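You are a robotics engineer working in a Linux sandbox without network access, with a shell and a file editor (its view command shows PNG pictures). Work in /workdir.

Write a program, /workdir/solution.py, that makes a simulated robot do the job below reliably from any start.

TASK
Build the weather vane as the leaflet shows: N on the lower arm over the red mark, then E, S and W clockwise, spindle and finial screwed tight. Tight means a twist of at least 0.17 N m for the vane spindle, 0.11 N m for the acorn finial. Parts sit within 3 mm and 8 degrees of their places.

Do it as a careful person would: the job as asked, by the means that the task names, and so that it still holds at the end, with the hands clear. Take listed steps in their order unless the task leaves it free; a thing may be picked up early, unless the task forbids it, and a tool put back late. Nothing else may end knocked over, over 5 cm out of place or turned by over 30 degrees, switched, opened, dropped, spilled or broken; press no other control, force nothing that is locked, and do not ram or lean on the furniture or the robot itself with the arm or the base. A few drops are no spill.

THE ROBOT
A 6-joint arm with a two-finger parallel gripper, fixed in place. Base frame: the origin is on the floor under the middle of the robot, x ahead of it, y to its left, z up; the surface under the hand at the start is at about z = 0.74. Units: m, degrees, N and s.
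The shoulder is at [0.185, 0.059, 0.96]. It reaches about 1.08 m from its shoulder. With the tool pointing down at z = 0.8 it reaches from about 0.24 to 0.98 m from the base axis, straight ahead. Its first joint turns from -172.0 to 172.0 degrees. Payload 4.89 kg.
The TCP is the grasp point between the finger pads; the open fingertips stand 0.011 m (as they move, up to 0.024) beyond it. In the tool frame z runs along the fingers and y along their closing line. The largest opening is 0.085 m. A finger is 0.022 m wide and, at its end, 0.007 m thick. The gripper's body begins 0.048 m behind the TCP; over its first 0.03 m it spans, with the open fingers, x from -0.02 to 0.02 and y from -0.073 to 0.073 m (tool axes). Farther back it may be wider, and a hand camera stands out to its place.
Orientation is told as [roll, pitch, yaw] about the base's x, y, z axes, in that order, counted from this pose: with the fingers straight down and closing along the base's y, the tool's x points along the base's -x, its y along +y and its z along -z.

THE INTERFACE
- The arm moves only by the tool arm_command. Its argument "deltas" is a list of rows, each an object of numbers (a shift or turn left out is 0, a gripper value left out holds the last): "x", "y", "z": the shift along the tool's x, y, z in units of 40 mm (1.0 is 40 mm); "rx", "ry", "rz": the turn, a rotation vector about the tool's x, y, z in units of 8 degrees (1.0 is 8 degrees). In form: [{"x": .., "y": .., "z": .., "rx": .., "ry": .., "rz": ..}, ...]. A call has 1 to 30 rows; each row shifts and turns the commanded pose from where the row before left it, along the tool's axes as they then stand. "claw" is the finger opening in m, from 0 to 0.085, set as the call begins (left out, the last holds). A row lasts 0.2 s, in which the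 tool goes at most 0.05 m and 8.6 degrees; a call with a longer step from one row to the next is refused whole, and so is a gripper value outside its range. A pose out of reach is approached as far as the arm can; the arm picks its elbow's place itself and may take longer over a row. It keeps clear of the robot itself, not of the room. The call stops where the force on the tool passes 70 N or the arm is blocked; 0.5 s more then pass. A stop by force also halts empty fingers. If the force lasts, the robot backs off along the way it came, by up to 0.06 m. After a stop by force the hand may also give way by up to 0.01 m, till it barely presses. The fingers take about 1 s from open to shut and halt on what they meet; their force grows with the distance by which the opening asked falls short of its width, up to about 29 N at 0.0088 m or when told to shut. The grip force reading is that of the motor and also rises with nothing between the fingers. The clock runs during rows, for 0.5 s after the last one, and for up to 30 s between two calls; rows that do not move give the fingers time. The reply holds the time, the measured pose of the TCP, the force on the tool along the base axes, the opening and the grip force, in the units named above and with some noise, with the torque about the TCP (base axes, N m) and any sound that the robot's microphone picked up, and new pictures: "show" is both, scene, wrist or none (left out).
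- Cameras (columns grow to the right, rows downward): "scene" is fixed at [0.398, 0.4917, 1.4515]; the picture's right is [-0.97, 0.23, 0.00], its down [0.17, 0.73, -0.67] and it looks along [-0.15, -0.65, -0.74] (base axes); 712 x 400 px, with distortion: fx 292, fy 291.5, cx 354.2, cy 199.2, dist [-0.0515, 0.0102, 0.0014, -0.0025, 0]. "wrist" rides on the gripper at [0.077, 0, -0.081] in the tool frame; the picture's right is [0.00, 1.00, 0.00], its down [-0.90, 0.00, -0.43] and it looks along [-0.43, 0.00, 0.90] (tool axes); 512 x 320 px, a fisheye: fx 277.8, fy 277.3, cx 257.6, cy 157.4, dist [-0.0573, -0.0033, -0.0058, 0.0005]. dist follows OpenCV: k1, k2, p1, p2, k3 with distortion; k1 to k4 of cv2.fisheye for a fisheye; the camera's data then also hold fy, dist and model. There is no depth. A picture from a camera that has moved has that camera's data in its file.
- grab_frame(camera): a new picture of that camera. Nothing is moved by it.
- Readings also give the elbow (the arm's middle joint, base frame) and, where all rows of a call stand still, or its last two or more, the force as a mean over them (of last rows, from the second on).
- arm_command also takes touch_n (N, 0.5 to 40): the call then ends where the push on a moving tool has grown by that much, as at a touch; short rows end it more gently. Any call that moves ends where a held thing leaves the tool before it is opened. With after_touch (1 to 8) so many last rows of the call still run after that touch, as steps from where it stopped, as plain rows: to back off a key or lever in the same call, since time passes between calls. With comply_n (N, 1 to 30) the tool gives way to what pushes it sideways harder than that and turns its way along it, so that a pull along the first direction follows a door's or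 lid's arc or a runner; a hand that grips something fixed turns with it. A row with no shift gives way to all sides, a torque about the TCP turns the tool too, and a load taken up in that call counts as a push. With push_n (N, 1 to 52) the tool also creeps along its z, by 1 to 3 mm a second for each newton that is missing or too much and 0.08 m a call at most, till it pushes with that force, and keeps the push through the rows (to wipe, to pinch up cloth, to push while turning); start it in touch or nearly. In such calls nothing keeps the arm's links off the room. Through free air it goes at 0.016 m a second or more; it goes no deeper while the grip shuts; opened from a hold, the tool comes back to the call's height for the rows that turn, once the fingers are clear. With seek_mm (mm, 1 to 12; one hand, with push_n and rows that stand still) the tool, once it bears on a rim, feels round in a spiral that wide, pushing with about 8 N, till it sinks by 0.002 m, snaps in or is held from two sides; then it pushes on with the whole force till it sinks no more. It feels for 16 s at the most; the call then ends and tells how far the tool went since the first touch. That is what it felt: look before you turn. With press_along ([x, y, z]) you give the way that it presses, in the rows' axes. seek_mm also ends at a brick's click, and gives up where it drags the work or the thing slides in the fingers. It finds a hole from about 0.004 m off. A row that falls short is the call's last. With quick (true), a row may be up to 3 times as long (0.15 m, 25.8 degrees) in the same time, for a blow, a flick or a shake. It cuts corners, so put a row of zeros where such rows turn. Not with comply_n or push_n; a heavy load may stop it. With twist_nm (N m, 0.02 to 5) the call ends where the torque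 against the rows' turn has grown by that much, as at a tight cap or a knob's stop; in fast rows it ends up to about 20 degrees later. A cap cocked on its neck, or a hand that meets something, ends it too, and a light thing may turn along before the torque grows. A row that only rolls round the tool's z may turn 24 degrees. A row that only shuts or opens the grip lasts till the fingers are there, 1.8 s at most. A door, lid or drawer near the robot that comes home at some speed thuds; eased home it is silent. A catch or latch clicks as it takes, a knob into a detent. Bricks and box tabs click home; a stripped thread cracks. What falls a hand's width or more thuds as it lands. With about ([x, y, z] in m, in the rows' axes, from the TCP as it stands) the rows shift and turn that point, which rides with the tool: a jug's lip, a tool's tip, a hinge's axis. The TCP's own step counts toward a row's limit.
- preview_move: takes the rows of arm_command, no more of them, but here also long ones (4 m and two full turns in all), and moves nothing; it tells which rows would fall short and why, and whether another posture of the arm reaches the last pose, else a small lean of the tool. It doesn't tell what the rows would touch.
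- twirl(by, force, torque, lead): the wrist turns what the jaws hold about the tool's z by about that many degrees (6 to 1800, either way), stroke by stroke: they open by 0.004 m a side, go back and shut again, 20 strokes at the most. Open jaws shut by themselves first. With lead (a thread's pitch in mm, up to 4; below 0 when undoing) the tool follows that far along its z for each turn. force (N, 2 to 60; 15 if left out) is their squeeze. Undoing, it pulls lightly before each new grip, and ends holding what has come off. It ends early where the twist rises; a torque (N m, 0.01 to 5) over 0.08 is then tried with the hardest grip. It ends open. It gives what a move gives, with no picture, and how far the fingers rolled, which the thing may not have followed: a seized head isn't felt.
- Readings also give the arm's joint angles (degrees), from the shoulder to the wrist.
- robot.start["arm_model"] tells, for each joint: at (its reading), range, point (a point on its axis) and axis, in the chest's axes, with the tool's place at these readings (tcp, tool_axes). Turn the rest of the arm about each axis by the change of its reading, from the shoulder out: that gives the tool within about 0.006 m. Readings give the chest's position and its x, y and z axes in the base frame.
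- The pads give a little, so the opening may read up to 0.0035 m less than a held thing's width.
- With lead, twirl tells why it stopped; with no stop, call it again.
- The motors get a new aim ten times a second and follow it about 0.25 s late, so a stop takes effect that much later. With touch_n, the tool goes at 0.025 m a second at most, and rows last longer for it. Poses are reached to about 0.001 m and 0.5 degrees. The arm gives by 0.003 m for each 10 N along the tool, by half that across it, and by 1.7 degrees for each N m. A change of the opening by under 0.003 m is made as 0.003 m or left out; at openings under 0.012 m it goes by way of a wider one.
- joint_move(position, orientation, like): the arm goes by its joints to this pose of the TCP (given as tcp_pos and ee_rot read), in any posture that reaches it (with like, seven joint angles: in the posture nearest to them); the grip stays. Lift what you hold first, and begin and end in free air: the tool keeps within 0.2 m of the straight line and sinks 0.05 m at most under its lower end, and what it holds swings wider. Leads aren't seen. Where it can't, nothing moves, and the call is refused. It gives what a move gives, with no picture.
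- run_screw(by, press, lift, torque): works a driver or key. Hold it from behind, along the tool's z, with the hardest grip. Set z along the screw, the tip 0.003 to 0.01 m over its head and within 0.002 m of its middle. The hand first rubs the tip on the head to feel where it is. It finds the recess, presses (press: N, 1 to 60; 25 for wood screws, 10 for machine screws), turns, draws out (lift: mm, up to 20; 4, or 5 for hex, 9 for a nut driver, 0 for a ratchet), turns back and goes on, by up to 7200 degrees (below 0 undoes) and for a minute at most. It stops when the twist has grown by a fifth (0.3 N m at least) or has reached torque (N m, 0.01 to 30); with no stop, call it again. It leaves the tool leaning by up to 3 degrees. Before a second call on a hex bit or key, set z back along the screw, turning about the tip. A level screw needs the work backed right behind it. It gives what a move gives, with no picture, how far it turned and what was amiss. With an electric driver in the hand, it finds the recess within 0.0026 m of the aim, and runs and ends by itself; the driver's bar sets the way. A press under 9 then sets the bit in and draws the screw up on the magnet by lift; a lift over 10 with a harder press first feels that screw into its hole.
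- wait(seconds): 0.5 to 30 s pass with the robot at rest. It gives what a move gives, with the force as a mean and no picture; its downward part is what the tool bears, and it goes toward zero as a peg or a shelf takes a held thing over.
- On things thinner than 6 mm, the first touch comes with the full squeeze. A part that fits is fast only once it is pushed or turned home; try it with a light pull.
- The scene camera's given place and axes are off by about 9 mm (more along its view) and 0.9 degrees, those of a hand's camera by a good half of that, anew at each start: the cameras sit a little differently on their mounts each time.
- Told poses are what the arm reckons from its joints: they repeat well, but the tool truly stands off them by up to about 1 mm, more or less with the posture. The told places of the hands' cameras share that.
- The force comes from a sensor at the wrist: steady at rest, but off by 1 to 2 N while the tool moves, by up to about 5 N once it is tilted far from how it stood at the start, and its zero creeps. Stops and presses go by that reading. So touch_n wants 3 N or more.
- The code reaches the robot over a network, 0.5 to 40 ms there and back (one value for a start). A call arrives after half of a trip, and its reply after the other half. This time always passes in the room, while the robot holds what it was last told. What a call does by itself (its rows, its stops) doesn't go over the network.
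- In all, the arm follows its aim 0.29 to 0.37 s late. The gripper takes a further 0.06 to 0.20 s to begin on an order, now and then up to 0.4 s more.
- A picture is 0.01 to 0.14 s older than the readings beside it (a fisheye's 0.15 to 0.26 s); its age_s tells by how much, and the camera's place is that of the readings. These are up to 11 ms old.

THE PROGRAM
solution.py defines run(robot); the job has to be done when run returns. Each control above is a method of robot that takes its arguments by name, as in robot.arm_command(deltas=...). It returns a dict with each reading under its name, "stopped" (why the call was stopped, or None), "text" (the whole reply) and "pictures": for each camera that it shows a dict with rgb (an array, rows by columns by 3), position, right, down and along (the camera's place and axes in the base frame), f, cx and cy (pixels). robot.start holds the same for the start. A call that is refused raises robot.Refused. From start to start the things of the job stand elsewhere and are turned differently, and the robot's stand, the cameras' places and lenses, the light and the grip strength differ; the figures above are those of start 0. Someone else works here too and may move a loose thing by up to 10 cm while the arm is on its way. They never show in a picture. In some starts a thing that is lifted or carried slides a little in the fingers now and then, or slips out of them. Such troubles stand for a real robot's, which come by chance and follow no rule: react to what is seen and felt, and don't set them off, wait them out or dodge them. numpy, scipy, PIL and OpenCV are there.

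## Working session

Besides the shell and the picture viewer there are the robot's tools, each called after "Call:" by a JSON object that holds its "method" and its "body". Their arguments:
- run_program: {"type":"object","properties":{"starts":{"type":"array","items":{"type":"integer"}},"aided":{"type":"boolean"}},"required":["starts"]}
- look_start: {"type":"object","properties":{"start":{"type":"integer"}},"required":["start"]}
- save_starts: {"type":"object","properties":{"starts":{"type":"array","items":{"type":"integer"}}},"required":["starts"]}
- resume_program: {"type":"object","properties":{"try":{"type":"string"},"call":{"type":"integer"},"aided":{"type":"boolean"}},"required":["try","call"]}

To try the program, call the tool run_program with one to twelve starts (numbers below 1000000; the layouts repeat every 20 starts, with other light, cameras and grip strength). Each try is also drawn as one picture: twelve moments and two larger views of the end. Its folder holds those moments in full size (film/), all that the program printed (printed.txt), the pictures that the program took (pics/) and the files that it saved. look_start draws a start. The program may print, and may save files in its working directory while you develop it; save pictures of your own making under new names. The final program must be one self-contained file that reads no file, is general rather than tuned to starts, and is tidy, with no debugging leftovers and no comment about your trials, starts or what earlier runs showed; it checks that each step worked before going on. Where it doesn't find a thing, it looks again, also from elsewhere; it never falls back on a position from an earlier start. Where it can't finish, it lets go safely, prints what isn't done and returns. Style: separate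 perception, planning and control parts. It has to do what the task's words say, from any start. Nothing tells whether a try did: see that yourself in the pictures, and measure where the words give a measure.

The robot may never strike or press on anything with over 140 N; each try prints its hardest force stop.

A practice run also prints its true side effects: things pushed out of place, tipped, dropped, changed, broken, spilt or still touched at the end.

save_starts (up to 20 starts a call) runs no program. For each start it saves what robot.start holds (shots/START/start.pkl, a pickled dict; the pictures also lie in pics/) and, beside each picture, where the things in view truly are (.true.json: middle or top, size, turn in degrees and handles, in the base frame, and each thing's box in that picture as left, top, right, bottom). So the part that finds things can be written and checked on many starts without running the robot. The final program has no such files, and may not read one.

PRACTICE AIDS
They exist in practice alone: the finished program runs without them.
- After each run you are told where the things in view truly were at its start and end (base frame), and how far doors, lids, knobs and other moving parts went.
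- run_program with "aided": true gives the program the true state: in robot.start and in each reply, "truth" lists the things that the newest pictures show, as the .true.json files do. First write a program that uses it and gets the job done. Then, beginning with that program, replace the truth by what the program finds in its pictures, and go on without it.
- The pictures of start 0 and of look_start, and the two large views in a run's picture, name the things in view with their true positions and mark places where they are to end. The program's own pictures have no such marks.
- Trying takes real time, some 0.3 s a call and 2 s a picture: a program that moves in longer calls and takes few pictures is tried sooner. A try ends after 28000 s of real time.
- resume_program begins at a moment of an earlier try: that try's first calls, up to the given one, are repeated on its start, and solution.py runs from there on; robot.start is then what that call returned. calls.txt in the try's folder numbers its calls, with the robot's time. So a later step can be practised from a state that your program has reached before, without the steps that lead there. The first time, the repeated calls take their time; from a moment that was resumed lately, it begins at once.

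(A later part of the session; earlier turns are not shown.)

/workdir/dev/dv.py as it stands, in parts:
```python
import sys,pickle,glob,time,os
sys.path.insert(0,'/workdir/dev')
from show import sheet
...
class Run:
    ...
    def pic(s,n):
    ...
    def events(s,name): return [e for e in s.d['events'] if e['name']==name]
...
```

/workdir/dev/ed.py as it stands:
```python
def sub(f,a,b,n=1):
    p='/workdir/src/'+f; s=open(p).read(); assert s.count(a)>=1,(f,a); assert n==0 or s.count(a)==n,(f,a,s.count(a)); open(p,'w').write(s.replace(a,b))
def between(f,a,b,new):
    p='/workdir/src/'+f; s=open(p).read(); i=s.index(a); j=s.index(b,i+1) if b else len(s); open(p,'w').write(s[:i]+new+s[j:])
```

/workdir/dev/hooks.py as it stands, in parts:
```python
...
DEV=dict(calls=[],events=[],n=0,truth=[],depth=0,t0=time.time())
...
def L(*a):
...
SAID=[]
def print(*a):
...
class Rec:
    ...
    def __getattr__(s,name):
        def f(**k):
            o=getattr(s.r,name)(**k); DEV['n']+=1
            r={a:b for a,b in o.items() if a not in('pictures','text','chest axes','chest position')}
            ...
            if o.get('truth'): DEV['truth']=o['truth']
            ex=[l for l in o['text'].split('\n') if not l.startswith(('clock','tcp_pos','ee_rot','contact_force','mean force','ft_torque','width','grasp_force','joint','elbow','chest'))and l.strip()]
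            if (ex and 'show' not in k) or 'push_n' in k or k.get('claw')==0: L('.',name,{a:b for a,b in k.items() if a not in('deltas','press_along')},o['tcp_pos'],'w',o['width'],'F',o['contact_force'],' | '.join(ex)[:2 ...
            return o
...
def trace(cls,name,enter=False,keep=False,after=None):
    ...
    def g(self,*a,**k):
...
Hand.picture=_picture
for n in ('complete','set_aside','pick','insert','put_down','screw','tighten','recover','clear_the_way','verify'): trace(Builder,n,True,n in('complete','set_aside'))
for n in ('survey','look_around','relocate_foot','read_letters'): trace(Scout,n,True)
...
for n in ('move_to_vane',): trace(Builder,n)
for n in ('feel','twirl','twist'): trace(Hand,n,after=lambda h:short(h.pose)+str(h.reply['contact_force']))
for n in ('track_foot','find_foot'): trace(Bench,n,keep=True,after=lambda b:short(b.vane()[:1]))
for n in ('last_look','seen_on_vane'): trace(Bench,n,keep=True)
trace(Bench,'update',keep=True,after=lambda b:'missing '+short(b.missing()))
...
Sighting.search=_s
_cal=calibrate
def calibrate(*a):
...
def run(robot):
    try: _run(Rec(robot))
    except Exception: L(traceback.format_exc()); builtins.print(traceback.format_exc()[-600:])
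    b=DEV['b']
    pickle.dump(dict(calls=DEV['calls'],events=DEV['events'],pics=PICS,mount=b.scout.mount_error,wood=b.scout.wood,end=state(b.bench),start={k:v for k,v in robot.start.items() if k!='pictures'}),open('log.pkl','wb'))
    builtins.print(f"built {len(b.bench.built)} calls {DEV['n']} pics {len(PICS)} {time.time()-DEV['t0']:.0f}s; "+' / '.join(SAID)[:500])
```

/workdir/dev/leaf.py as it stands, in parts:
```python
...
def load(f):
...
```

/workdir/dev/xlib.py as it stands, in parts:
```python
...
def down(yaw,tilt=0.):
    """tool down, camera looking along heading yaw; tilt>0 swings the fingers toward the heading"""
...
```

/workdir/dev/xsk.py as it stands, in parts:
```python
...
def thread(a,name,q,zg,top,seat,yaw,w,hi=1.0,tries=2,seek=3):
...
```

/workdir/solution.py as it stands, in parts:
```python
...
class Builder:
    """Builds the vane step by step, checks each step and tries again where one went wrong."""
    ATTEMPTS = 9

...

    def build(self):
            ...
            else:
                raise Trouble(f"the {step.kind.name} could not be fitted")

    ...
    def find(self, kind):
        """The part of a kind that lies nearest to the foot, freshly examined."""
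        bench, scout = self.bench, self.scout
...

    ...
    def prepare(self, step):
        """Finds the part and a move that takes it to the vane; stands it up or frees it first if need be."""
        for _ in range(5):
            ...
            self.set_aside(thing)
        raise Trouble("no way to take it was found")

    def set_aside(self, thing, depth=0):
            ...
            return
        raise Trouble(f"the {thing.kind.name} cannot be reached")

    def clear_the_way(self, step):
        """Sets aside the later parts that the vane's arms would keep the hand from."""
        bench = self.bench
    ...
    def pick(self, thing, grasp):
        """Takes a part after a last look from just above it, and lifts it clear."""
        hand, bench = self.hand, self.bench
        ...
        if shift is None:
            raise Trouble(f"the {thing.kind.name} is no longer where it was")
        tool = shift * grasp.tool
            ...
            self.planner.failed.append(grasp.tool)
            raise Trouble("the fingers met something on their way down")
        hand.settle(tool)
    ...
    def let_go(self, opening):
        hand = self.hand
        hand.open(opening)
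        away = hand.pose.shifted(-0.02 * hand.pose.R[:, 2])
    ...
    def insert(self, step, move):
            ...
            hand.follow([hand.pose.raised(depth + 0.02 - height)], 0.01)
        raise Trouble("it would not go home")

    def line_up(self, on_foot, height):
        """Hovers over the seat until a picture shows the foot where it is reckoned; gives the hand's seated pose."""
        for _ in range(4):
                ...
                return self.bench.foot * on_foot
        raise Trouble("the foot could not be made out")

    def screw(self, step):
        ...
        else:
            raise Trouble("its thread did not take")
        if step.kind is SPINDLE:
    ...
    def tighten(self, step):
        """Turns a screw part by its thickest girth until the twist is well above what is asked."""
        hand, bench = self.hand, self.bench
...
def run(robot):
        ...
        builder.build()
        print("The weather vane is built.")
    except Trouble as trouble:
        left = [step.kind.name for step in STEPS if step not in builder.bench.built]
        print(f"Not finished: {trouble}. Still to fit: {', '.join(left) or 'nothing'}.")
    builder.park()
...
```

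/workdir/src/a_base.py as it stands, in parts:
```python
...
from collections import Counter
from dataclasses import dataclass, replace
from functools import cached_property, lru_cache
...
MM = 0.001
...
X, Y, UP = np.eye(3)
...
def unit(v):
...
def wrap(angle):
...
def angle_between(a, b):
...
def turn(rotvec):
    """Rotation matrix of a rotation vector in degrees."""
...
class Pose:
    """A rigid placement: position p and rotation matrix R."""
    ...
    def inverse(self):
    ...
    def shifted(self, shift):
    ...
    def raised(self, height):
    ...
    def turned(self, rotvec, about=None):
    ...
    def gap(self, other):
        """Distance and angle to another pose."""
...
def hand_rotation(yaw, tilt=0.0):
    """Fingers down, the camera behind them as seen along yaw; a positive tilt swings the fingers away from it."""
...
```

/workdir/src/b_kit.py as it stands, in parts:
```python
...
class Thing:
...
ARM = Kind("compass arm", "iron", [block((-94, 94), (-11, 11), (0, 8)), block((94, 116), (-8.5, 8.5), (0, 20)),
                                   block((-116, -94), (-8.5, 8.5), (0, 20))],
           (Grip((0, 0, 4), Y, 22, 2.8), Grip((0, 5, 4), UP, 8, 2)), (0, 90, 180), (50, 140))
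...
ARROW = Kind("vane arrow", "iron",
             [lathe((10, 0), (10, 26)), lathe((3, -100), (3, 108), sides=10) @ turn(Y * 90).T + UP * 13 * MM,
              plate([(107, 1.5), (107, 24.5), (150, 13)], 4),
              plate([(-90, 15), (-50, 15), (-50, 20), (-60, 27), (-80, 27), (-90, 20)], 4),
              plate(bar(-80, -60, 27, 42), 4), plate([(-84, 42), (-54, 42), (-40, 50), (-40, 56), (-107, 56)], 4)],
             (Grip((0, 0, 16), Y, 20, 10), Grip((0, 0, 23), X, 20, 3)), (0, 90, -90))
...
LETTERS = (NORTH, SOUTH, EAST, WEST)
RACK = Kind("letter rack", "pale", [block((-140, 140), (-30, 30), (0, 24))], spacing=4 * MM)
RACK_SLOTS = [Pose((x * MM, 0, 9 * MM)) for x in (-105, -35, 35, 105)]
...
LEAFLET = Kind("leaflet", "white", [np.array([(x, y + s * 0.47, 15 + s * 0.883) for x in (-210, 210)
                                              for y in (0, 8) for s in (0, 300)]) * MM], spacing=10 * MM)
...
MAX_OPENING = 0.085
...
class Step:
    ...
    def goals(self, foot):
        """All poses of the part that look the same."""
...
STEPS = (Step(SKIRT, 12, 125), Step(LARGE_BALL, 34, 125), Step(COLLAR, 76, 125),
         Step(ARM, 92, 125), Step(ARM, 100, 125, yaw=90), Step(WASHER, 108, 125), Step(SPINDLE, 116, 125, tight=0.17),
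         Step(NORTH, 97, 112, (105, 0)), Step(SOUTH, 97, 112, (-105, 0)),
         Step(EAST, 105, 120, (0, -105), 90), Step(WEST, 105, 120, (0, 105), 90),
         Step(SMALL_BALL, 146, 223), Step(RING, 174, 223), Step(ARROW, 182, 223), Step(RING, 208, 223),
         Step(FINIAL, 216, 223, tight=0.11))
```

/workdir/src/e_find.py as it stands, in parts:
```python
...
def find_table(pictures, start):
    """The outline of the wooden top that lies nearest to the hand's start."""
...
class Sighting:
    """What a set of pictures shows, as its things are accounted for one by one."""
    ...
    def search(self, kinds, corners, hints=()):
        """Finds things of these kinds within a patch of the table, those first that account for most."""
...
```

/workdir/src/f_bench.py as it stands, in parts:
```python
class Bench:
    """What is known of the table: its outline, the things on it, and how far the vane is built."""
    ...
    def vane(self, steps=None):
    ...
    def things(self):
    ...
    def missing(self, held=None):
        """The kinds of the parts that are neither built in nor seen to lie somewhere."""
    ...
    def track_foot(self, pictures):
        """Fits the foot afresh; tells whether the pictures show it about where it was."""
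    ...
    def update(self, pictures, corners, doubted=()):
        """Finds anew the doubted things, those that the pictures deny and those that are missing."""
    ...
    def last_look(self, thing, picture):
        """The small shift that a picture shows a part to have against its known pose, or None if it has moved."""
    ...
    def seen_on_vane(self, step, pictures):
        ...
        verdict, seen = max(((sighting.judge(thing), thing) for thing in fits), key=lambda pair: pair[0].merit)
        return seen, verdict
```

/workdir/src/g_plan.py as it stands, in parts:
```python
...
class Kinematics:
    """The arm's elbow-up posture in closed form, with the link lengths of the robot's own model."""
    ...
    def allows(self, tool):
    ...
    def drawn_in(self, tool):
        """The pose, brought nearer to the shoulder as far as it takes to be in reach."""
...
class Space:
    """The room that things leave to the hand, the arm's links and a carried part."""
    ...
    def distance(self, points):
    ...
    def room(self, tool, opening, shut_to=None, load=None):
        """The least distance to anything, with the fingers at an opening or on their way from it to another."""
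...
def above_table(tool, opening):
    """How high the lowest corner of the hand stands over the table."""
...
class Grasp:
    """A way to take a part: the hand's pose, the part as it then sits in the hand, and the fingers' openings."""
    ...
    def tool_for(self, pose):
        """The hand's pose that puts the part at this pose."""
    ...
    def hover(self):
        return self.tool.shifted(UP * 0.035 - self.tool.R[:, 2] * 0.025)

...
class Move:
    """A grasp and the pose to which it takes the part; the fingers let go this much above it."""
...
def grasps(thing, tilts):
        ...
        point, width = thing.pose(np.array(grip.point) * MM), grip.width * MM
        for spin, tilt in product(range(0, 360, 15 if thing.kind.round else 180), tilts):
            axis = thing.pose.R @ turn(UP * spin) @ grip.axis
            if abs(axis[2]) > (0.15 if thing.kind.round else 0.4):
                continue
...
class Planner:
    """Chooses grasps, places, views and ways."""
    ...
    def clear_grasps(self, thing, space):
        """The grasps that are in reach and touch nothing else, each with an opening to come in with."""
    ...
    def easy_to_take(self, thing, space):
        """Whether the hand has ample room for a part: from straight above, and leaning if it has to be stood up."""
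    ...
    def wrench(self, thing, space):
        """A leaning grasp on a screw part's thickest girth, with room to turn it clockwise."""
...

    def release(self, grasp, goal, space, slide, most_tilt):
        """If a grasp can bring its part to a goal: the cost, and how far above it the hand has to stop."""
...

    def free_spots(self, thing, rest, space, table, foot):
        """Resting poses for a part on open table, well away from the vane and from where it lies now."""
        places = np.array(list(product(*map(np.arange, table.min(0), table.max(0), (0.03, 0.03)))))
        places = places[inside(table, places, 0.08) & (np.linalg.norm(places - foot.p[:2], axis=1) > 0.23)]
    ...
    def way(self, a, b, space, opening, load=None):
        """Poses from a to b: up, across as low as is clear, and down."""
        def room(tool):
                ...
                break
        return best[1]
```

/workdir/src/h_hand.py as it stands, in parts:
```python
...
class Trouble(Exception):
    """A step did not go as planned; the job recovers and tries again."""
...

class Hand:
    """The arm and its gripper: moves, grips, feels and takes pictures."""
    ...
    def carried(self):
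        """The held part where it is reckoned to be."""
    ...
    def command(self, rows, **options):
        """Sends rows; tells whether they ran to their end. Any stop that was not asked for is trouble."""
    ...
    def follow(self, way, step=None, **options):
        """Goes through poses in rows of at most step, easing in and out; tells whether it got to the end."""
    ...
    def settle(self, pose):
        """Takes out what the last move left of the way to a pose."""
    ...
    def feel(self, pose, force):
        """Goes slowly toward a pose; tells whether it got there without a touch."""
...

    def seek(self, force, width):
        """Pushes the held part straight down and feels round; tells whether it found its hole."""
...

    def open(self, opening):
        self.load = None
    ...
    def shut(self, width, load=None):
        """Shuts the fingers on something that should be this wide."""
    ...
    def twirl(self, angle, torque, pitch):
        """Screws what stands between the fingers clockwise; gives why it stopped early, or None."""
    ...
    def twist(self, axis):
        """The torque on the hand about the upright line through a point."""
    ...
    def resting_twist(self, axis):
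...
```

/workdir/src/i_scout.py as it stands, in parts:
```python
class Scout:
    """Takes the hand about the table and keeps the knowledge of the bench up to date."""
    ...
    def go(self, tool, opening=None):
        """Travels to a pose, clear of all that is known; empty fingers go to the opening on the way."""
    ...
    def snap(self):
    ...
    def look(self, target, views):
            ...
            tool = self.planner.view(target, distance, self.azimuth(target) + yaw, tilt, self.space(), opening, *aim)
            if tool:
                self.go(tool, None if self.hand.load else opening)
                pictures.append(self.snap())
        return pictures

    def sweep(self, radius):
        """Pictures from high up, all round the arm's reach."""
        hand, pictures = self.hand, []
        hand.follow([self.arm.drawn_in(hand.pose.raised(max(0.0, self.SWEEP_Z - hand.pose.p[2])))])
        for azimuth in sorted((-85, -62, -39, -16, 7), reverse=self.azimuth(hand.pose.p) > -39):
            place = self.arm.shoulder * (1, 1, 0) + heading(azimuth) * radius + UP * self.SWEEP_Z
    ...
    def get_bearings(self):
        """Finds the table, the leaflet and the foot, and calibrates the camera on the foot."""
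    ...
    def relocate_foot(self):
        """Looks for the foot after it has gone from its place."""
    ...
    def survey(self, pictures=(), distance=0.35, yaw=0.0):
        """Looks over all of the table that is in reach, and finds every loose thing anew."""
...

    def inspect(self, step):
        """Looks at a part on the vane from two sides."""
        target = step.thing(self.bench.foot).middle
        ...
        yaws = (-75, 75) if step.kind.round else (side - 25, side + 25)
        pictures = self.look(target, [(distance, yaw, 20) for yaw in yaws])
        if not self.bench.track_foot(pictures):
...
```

```bash
cd /workdir; cat > src/j_job.py <<'E'


# ======================================================================================================================
# The job
# ======================================================================================================================

class Builder:
    """Builds the vane step by step, checks each step and tries again where one went wrong."""
    ATTEMPTS = 8

    def __init__(self, robot):
        self.hand, self.bench = Hand(robot), Bench()
        self.planner = Planner(Kinematics(robot.start))
        self.scout = Scout(self.hand, self.planner, self.bench)
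        self.tight, self.done = [], []

    def build(self):
        self.scout.get_bearings()
        for step in STEPS:
            self.persist(self.complete, step)
            self.done.append(step)
        self.persist(self.point_north, next(step for step in STEPS if step.kind is ARROW))

    def persist(self, work, step):
        for attempt in range(self.ATTEMPTS):
            try:
                if attempt:
                    self.recover(step)
                return work(step)
            except Lost:
                raise
            except Trouble as trouble:
                print(f"The {step.kind.name}: {trouble}.")
        raise Trouble(f"the {step.kind.name} could not be fitted")

    def complete(self, step):
        if step not in self.bench.built:
            self.add(step)
        seen = self.verify(step)
        if seen.pose.p[2] - step.thing(self.bench.foot).pose.p[2] > 3 * MM:
            self.reseat(step, seen)
            raise Trouble("it sat too high")
        if step.tight and step not in self.tight:
            self.tighten(step)

    def add(self, step):
        if step.kind is ARM:
            self.clear_the_way(step)
        thing, move = self.prepare(step)
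        self.pick(thing, move.grasp)
        self.insert(step, move)
        self.bench.built.append(step)
        if step.tight:
            self.screw(step)
        self.let_go(move.grasp.opening)

    def verify(self, step):
        """The part as it is seen on the vane. Where sight leaves that open, it must not be seen lying beside it."""
        bench, scout = self.bench, self.scout
        seen = scout.inspect(step) or scout.inspect(step, 40)
        if seen:
            return seen
        known = sum(thing.kind is step.kind for thing in bench.loose)
        bench.built.remove(step)
        scout.look_around(bench.foot.p)
        if sum(thing.kind is step.kind for thing in bench.loose) > known:
            raise Trouble("it fell off the vane")
        bench.built.append(step)
        return step.thing(bench.foot)

    def recover(self, step):
        """Gets the hand empty and clear, and looks for what it may have lost."""
        hand, bench = self.hand, self.bench
        if hand.load:
            return self.put_back()
        point = hand.pose.p
        self.let_go(hand.opening + 0.01)
        self.scout.look_around(point)
        if step.kind in bench.missing() and step not in bench.built \
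                and np.linalg.norm((point - step.thing(bench.foot).pose.p)[:2]) < 0.05 and self.scout.inspect(step):
            bench.built.append(step)

    def finish(self):
        """Leaves the hand empty and high above the table."""
        hand = self.hand
        for action in (self.put_back, self.scout.rise):
            try:
                action()
            except Trouble as trouble:
                print(f"While clearing the hand: {trouble}.")

    # Finding a part and making it ready.

    def find(self, kind):
        """The part of a kind that lies nearest to the foot, freshly examined."""
        bench, searches = self.bench, self.searches()
        for _ in range(14):
            candidates = [thing for thing in bench.loose if thing.kind is kind]
            if candidates:
                guess = min(candidates, key=lambda thing: np.linalg.norm(thing.middle - bench.foot.p))
                thing = self.scout.examine(guess)
                if thing:
                    return thing
                if kind in bench.missing():
                    self.scout.look_around(guess.middle)
            elif next(searches, "none left") == "none left":
                break
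        raise Lost(f"the {kind.name} was not found")

    def searches(self):
        """Ever more thorough searches for a missing part, also under the long ones."""
        yield self.scout.look_around(self.bench.foot.p)
        yield self.scout.survey()
        for cover in [thing for thing in self.bench.loose if thing.kind in (ARROW, ARM)]:
            cover = self.scout.examine(cover) if cover in self.bench.loose else None
            if cover:
                self.set_aside(cover)
                yield self.scout.look_around(cover.middle)
        yield self.scout.survey((), 0.26, 50)
        yield self.scout.survey((), 0.26, -50)

    def move_to_vane(self, thing, step):
        """Screws go on with the hand upright, and only a fallen letter goes on straight from lying."""
        if thing.kind in LETTERS:
            slide, most_tilt = 0.0, 50.0
        elif thing.pose.lean > 35:
            return None
        else:
            slide, most_tilt = (0.0, 1.0) if step.tight else (max(0.0, step.entry - step.seat - 20) * MM, 35.0)
        return self.planner.move(thing, step.goals(self.bench.foot), self.scout.space(), slide, most_tilt)

    def prepare(self, step):
        """Finds the part and a move that takes it to the vane; stands it up or frees it first if need be."""
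        for _ in range(5):
            thing = self.find(step.kind)
            move = self.move_to_vane(thing, step)
            if move:
                return thing, move
            self.set_aside(thing)
        raise Trouble("no way to take it was found")

    def set_aside(self, thing, depth=0):
        """Puts a part on open table, as upright as it can get; what is in the way of that is set aside instead."""
        bench, planner, space = self.bench, self.planner, self.scout.space()
        for rest in dict.fromkeys((0, *(tip for tip in thing.kind.tips if tip < thing.rest), thing.rest)):
            drop = 9 * MM if rest in thing.kind.tips else 0.0
            move = planner.move(thing, planner.free_spots(thing, rest, bench), space, drop)
            if move:
                self.pick(thing, move.grasp)
                return self.put_down(move)
        blockers = planner.blockers(thing, space, bench.loose)
        if not blockers or depth > 1:
            raise Trouble(f"the {thing.kind.name} cannot be reached")
        blocker = self.scout.examine(blockers[0])
        if blocker:
            self.set_aside(blocker, depth + 1)

    def clear_the_way(self, step):
        """Sets aside the later parts that the vane's arms would keep the hand from."""
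        bench = self.bench
        for later in STEPS[STEPS.index(step) + 1:]:
            space = Space(self.planner.arm, bench.vane(STEPS[:STEPS.index(later)]))
            for thing in [t for t in bench.loose if t.kind is later.kind and t.kind is not ARM]:
                if np.linalg.norm(thing.middle - bench.foot.p) < 0.2 + thing.kind.radius \
                        and not self.planner.easy_to_take(thing, space):
                    thing = self.scout.examine(thing)
                    if thing:
                        self.set_aside(thing)

    # Handling.

    def pick(self, thing, grasp):
        """Takes a part after a last look from just above it, and lifts it clear."""
        hand, bench = self.hand, self.bench
        self.scout.go(self.planner.arm.drawn_in(grasp.hover), grasp.opening)
        shift = bench.last_look(thing, self.scout.snap())
        if shift is None:
            raise Trouble(f"the {thing.kind.name} is no longer where it was")
        self.take_hold(replace(grasp, tool=shift * grasp.tool))
        bench.loose.remove(thing)
        space, cloud = self.scout.space(), hand.carried.cloud
        lift = next((h for h in np.arange(0.02, 0.14, 0.01) if space.distance(cloud + UP * h) > 0.01), 0.03)
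        hand.follow([self.planner.arm.drawn_in(hand.pose.raised(lift))], 6 * MM)

    def take_hold(self, grasp):
        """Comes down on a part by feel and shuts the fingers on it."""
        hand, tool = self.hand, grasp.tool
        try:
            near = tool.shifted(unit(grasp.hover.p - tool.p) * 0.022)
            if not (hand.follow([near], 0.015, touch_n=6) and hand.feel(tool, 5)) and hand.pose.gap(tool)[0] > 2 * MM:
                raise Trouble("the fingers met something on their way down")
            hand.settle(tool)
            hand.shut(grasp.width, grasp.load)
        except Trouble:
            self.planner.failed.append(tool)
            raise

    def put_down(self, move):
        hand, kind = self.hand, move.grasp.load.kind
        tool = move.grasp.tool_for(move.goal)
        self.scout.go(tool.raised(0.035))
        if kind in LETTERS and move.goal.lean < 20:
            self.lower(tool, 15 * MM)
        else:
            hand.feel(tool.raised(move.short or -4 * MM), 3.5)
        self.bench.loose.append(Thing(kind, move.goal))
        self.let_go(move.grasp.opening)

    def put_back(self):
        """Puts down whatever the hand holds, on the nearest free spot."""
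        hand = self.hand
        if hand.load:
            thing, space = hand.carried, self.scout.space()
            grasp = Grasp(hand.pose, hand.load, hand.opening, hand.opening + 0.018, 0.0)
            for rest in sorted(thing.kind.rests, key=lambda rest: rest != thing.rest):
                for goal in self.planner.free_spots(thing, rest, self.bench):
                    for _, short in self.planner.release(grasp, goal, space, 0.015, 60.0):
                        return self.put_down(Move(grasp, goal, short))
            raise Trouble(f"there is no place to put the {thing.kind.name} down")

    def let_go(self, opening):
        hand = self.hand
        hand.open(opening)
        away = hand.pose.shifted(-0.02 * hand.pose.R[:, 2])
        hand.follow([away, self.planner.arm.drawn_in(away.raised(0.03))], 0.012)
        space = self.scout.space()
        rise = next((h for h in np.arange(0, 0.12, 0.02) if space.room(hand.pose.raised(h), MAX_OPENING) > 0.02), 0.0)
        if rise:
            hand.follow([self.planner.arm.drawn_in(hand.pose.raised(rise))], 0.02)

    # Fitting.

    def insert(self, step, move):
        """Brings the held part over its post or socket and lowers it; a screw only as far as its thread."""
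        on_foot = self.bench.foot.inverse() * move.grasp.tool_for(move.goal)
        depth = (step.entry - step.seat) * MM
        for _ in range(3):
            seated = self.line_up(on_foot, depth + 0.025)
            if self.set_on_thread(seated.raised(depth)) if step.tight else self.lower(seated, depth, move.short):
                return
            self.hand.follow([self.hand.pose.raised(seated.p[2] + depth + 0.025 - self.hand.pose.p[2])], 0.01)
        raise Trouble("it would not go home")

    def line_up(self, on_foot, height):
        """Hovers over the seat until a picture shows the foot where it is reckoned; gives the hand's seated pose."""
        for _ in range(4):
            foot = self.bench.foot
            self.scout.go((foot * on_foot).raised(height))
            if not self.bench.track_foot([self.scout.snap()]):
                self.scout.relocate_foot()
            elif self.bench.foot.gap(foot)[0] < 3 * MM:
                return self.bench.foot * on_foot
        raise Trouble("the foot could not be made out")

    def lower(self, seated, depth, short=0.0):
        """Lowers the held part by feel, seeking its way where it catches; tells whether it went home.

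        A part that has slid in the fingers bears on its seat early: that much is allowed once seeking gains nothing."""
        hand = self.hand
        hand.arrive(seated.raised(depth + 5 * MM))
        for _ in range(4):
            hand.descend(seated.p[2] + short - 1.5 * MM)
            caught = hand.pose.p[2]
            if caught - seated.p[2] < short + 3.5 * MM:
                return True
            hand.seek()
            sunk, height = caught - hand.pose.p[2], hand.pose.p[2] - seated.p[2]
            if sunk < 1.5 * MM or (sunk > depth - 2 * MM > 10 * MM):
                return height < short + 9 * MM
        return False

    def set_on_thread(self, entry):
        hand = self.hand
        hand.arrive(entry.raised(5 * MM))
        if hand.descend(entry.p[2] - 5 * MM):
            return False
        return hand.pose.p[2] < entry.p[2] - 0.5 * MM or hand.seek()

    def reseat(self, step, seen):
        """Takes hold of a part that sits too high on the vane, and works it down."""
        bench, expected = self.bench, step.thing(self.bench.foot)
        space = Space(self.planner.arm, bench.fixed + bench.loose + bench.vane([s for s in bench.built if s != step]))
        move = self.planner.rework(seen, expected.pose, space, 1.0 if step.tight else 50.0)
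        if not move:
            raise Trouble("it sits too high, out of the fingers' reach")
        self.scout.go(move.grasp.hover, move.grasp.opening)
        self.take_hold(move.grasp)
        try:
            if step.tight:
                self.screw(step)
            else:
                self.hand.seek()
        finally:
            self.let_go(move.grasp.opening)

    def screw(self, step):
        """Runs a screw part down until the twist rises."""
        for _ in range(5):
            stop = self.hand.twirl(900, 1.6 * step.tight, 1.25)
            if stop:
                if "torque asked for" in stop:
                    self.tight.append(step)
                return
        raise Trouble("its thread did not take")

    def tighten(self, step):
        """Turns a screw part by its thickest girth until the twist is well above what is asked."""
        hand, axis = self.hand, self.bench.foot.p
        space = Space(self.planner.arm, self.bench.things())
        grasp = self.planner.wrench(step.thing(self.bench.foot), space)
        if not grasp:
            raise Trouble("there is no room to tighten it")
        self.scout.go(grasp.tool.shifted(-0.07 * grasp.tool.R[:, 2]), grasp.opening)
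        try:
            hand.feel(grasp.tool, 5)
            hand.settle(grasp.tool)
            zero, twists = hand.resting_twist(axis), [0.0, 0.0]
            hand.shut(grasp.width)
            while len(twists) < 14 and np.mean(twists[-2:]) < 1.75 * step.tight:
                hand.pivot(-4.3, axis)
                twists.append(hand.twist(axis) - zero)
        finally:
            hand.open(grasp.opening)
            hand.follow([hand.pose.shifted(-0.07 * hand.pose.R[:, 2])], 0.012)
        if sorted(twists)[-3] < 1.25 * step.tight and np.mean(twists[-2:]) < 1.75 * step.tight:
            raise Trouble("it is not tight yet")
        self.tight.append(step)

    def point_north(self, step):
        """Screwing on the finial may swing the arrow: shutting the fingers on its shaft's line brings it back."""
        hand, bench = self.hand, self.bench
        for _ in range(3):
            seen = self.scout.inspect(step)
            if seen and abs(wrap(seen.pose.yaw - bench.foot.yaw)) < 4:
                return
            line = step.thing(bench.foot).pose
            tool = Pose(line((0.058, 0, 0.029)), hand_rotation(line.yaw + 180))
            self.scout.go(tool.raised(0.07), MAX_OPENING)
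            if hand.feel(tool, 4):
                hand.open(0.008)
            self.let_go(0.04)
        raise Trouble("it does not point north")


def run(robot):
    builder = Builder(robot)
    try:
        builder.build()
        print("The weather vane is built.")
    except Trouble as trouble:
        left = [step.kind.name for step in STEPS if step not in builder.done]
        print(f"Not finished: {trouble}. Still to fit: {', '.join(left) or 'nothing'}.")
    builder.finish()
E
cat > /tmp/e.py <<'E'
import sys; sys.path.insert(0,'/workdir/dev')
from ed import *
sub('j_job.py','''        hand = self.hand
        for action in (self.put_back''','''        for action in (self.put_back''')
sub('h_hand.py','''class Hand:''','''class Lost(Trouble):
    """A part is nowhere to be seen, so that trying again is of no use."""


class Hand:''')
between('h_hand.py','    def seek(self','    def open(self','''    def arrive(self, pose):
        """Goes to a pose exactly, unless something is touched on the way."""
        if self.follow([pose], 0.01, touch_n=4):
            self.settle(pose)

    def descend(self, z):
        """Goes straight down to a height; tells whether it got there without a touch."""
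        return self.feel(self.pose.raised(z - self.pose.p[2]), 4)

    def seek(self):
        """Pushes the held part straight down and feels round; tells whether it found its hole."""
        self.command([{}] * 3, push_n=6, seek_mm=4, press_along=[float(v) for v in -self.pose.R[2]])
        return "held from two sides" in self.reply["text"]

    def pivot(self, angle, axis):
        """Turns a little about the upright line through a point."""
        about = self.pose.inverse()(np.append(axis[:2], self.pose.p[2]))
        self.command([dict(zip(("rx", "ry", "rz"), map(float, self.pose.R[2] * angle / 8)))], about=about.tolist())

''')
# planner
sub('g_plan.py','''        return self.tool.shifted(UP * 0.035 - self.tool.R[:, 2] * 0.025)''','''        """Where the hand waits, with the fingertips higher than the part."""
        top = (self.tool * self.load.pose)(self.load.kind.corners)[:, 2].max() - self.tool.p[2]
        return self.tool.shifted(UP * max(0.035, top + 0.01) - self.tool.R[:, 2] * 0.025)''')
sub('g_plan.py','''        for spin, tilt in product(range(0, 360, 15 if thing.kind.round else 180), tilts):
            axis = thing.pose.R @ turn(UP * spin) @ grip.axis
''','''        spins = range(0, 180, 15) if thing.kind.round else (0,)
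        for spin, sign, tilt in product(spins, (1, -1), tilts):
            axis = sign * thing.pose.R @ turn(UP * spin) @ grip.axis
''')
sub('g_plan.py','''        if angle_between(tool.R[:, 2], -UP) > most_tilt or above_table(tool, grasp.width) < 0.5 * MM \\
                or not (self.arm.allows(tool) and self.arm.allows(tool.raised(0.1))):
            return
        for short in np.arange(0.0, slide + MM, 3 * MM):
''','''        if angle_between(tool.R[:, 2], -UP) > most_tilt or not all(map(self.arm.allows, (tool, tool.raised(0.1)))):
            return
        lowest = min(above_table(tool, grasp.width), above_table(tool, grasp.opening))
        for short in np.arange(0.0, slide + MM, 3 * MM):
            if lowest + short < 0.5 * MM:
                continue
''')
sub('g_plan.py','''    def release(self, grasp''','''    def rework(self, thing, seat, space, most_tilt):
        """The best move of a part that is already on its post or in its socket down to its seat, or None."""
        for grasp in sorted(self.clear_grasps(thing, space), key=lambda g: g.cost):
            for _, short in self.release(grasp, Pose(seat.p, thing.pose.R), space, 0.0, most_tilt):
                return Move(grasp, seat, short)
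        return None

    def release(self, grasp''')
between('g_plan.py','    def free_spots(self','        places = np.array','''    def free_spots(self, thing, rest, bench):
        """Resting poses for a part on open table, well away from the vane; a letter stands in the rack."""
        table, foot, space = bench.table, bench.foot, Space(self.arm, bench.things())
        if thing.kind in LETTERS and rest == 0:
            slots = [rack.pose * slot for rack in bench.fixed if rack.kind is RACK for slot in RACK_SLOTS]
            return [slot.turned(UP * spin) for slot in slots for spin in (0, 180)
                    if space.distance(slot.raised(0.04).p[None]) > 0.02]
''')
sub('g_plan.py','''        return best[1]''','''        self.spare = best[0]
        return best[1]''')
# scout
sub('i_scout.py','''            if tool:
                self.go(tool, None if self.hand.load else opening)
                pictures.append(self.snap())
''','''            if tool:
                with suppress(OutOfReach):
                    self.go(tool, None if self.hand.load else opening)
                    pictures.append(self.snap())
''')
sub('a_base.py','from dataclasses','from contextlib import suppress\nfrom dataclasses')
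sub('i_scout.py','''    def sweep(self, radius):''','''    def rise(self):
        hand = self.hand
        hand.follow([self.arm.drawn_in(hand.pose.raised(max(0.0, self.SWEEP_Z - hand.pose.p[2])))])

    def sweep(self, radius):''')
sub('i_scout.py','''        hand.follow([self.arm.drawn_in(hand.pose.raised(max(0.0, self.SWEEP_Z - hand.pose.p[2])))])
        for azimuth''','''        self.rise()
        for azimuth''')
sub('i_scout.py','''    def inspect(self, step):
        """Looks at a part on the vane from two sides."""''','''    def inspect(self, step, swivel=0):
        """Looks at a part on the vane from two sides; gives it as it is seen there, or None."""''')
sub('i_scout.py','[(distance, yaw, 20) for yaw in yaws]','[(distance, yaw + swivel, 20) for yaw in yaws]')
sub('f_bench.py','''        return seen, verdict''','''        self.verdict = verdict
        return seen if verdict.contrast > 0.3 or verdict.support > 0.2 else None''')
E
python /tmp/e.py
python - <<'E'
s=open('/workdir/dev/hooks.py').read()
s=s.replace("'recover','clear_the_way','verify'): trace","'recover','clear_the_way','reseat','put_back','point_north'): trace")
s=s.replace("for n in ('feel','twirl','twist'): trace(Hand,n,after=lambda h:short(h.pose)+str(h.reply['contact_force']))","for n in ('feel','twist'): trace(Hand,n,after=lambda h:short(h.pose)+str(h.reply['contact_force']))")
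s=s.replace("for n in ('last_look','seen_on_vane'): trace(Bench,n,keep=True)","trace(Bench,'last_look',keep=True); trace(Bench,'seen_on_vane',keep=True,after=lambda b:short(b.verdict))")
s=s.replace("            o=getattr(s.r,name)(**k); DEV['n']+=1","            if time.time()-DEV['t0']>DEV.get('cap',2500) or len(SAID)>DEV.get('most',5): raise RuntimeError('cap')\n            o=getattr(s.r,name)(**k); DEV['n']+=1")
s=s.replace("_cal=calibrate","""_way=Planner.way
def _w(self,*a):
    r=_way(self,*a)
    if self.spare<-0.002: L('TIGHT WAY',round(self.spare*1000),short(a[0]),short(a[1]))
    return r
Planner.way=_w
_cal=calibrate""")
s=s.replace("builtins.print(traceback.format_exc()[-600:])","builtins.print(traceback.format_exc()[-300:] if 'RuntimeError' not in traceback.format_exc() else 'cap')")
s=s.replace("' / '.join(SAID)[:500]","' / '.join(SAID)[:400]")
s=s.replace("            ex=[l for","            if o.get('sound'): L('SOUND',o['sound'])\n            ex=[l for")
open('/workdir/dev/hooks.py','w').write(s)
E
./build.sh hooks; cat > /tmp/a.py <<'E'
exec(open('/workdir/dev/dv.py').read())
r=Run('017_start3'); e=r.events('find_foot')[0]; P=[r.pic(n) for n in e['args'][0]]
T=find_table(P,np.array(r.d['start']['tcp_pos']))
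print([(t.middle,t.pose.yaw) for t in Sighting(P,T,[]).search([LEAFLET],T)])
r=Run('017_start4'); e=r.events('update'); e=[x for x in e if x['n'] in (176,180)]
for x in e:
    b,P=r.update(x); print([(t.middle*1000,t.pose.yaw,t.pose.lean) for t in b.loose if t.kind is ARM])
pl=Planner(Kinematics(r.d['start'])); t=[t for t in b.loose if t.kind is ARM][0]; sp=Space(pl.arm,b.things())
for rest in (0,50):
    t0=time.time(); m=pl.move(t,pl.free_spots(t,rest,b),sp,0.009*(rest>0)); print(rest,m and (m.grasp.tool.p,m.grasp.tool.lean,m.grasp.opening,m.goal.p,m.short,m.grasp.tool_for(m.goal).lean),time.time()-t0)
E
OMP_NUM_THREADS=1 python /tmp/a.py
```

```text
1960 solution.py
[(array([ 0.74, -0.6 ,  0.87]), -135.1589203687852)]
[(array([ 867.79, -214.42,  755.95]), 159.45406566763072, 8.08397132067387), (array([746.2 , -50.52, 751.  ]), -128.61919526701914, 90.00000000000004)]
[(array([ 867.79, -214.42,  755.95]), 159.45406566763072, 8.08397132067387), (array([745.89, -50.32, 751.  ]), -128.59943387989432, 90.00000000000003)]
0 (array([ 0.87, -0.22,  0.77]), 179.99988540334746, 0.039999999999999994, array([ 0.28, -0.74,  0.74]), np.float64(0.0), 177.09701381832795) 0.44434046745300293
50 None 0.28198909759521484
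```

```bash
cd /workdir; sed -i 's/t=\[t for t in b.loose if t.kind is ARM\]\[0\]/t=[t for t in b.loose if t.kind is ARM][1]/' /tmp/a.py; OMP_NUM_THREADS=1 python /tmp/a.py | tail -2
```

```text
0 None 0.4075162410736084
50 (array([ 0.75, -0.05,  0.78]), 179.99988540334746, 0.026, array([ 0.84, -0.03,  0.75]), np.float64(0.003), 140.00000003783995) 0.4823460578918457
```

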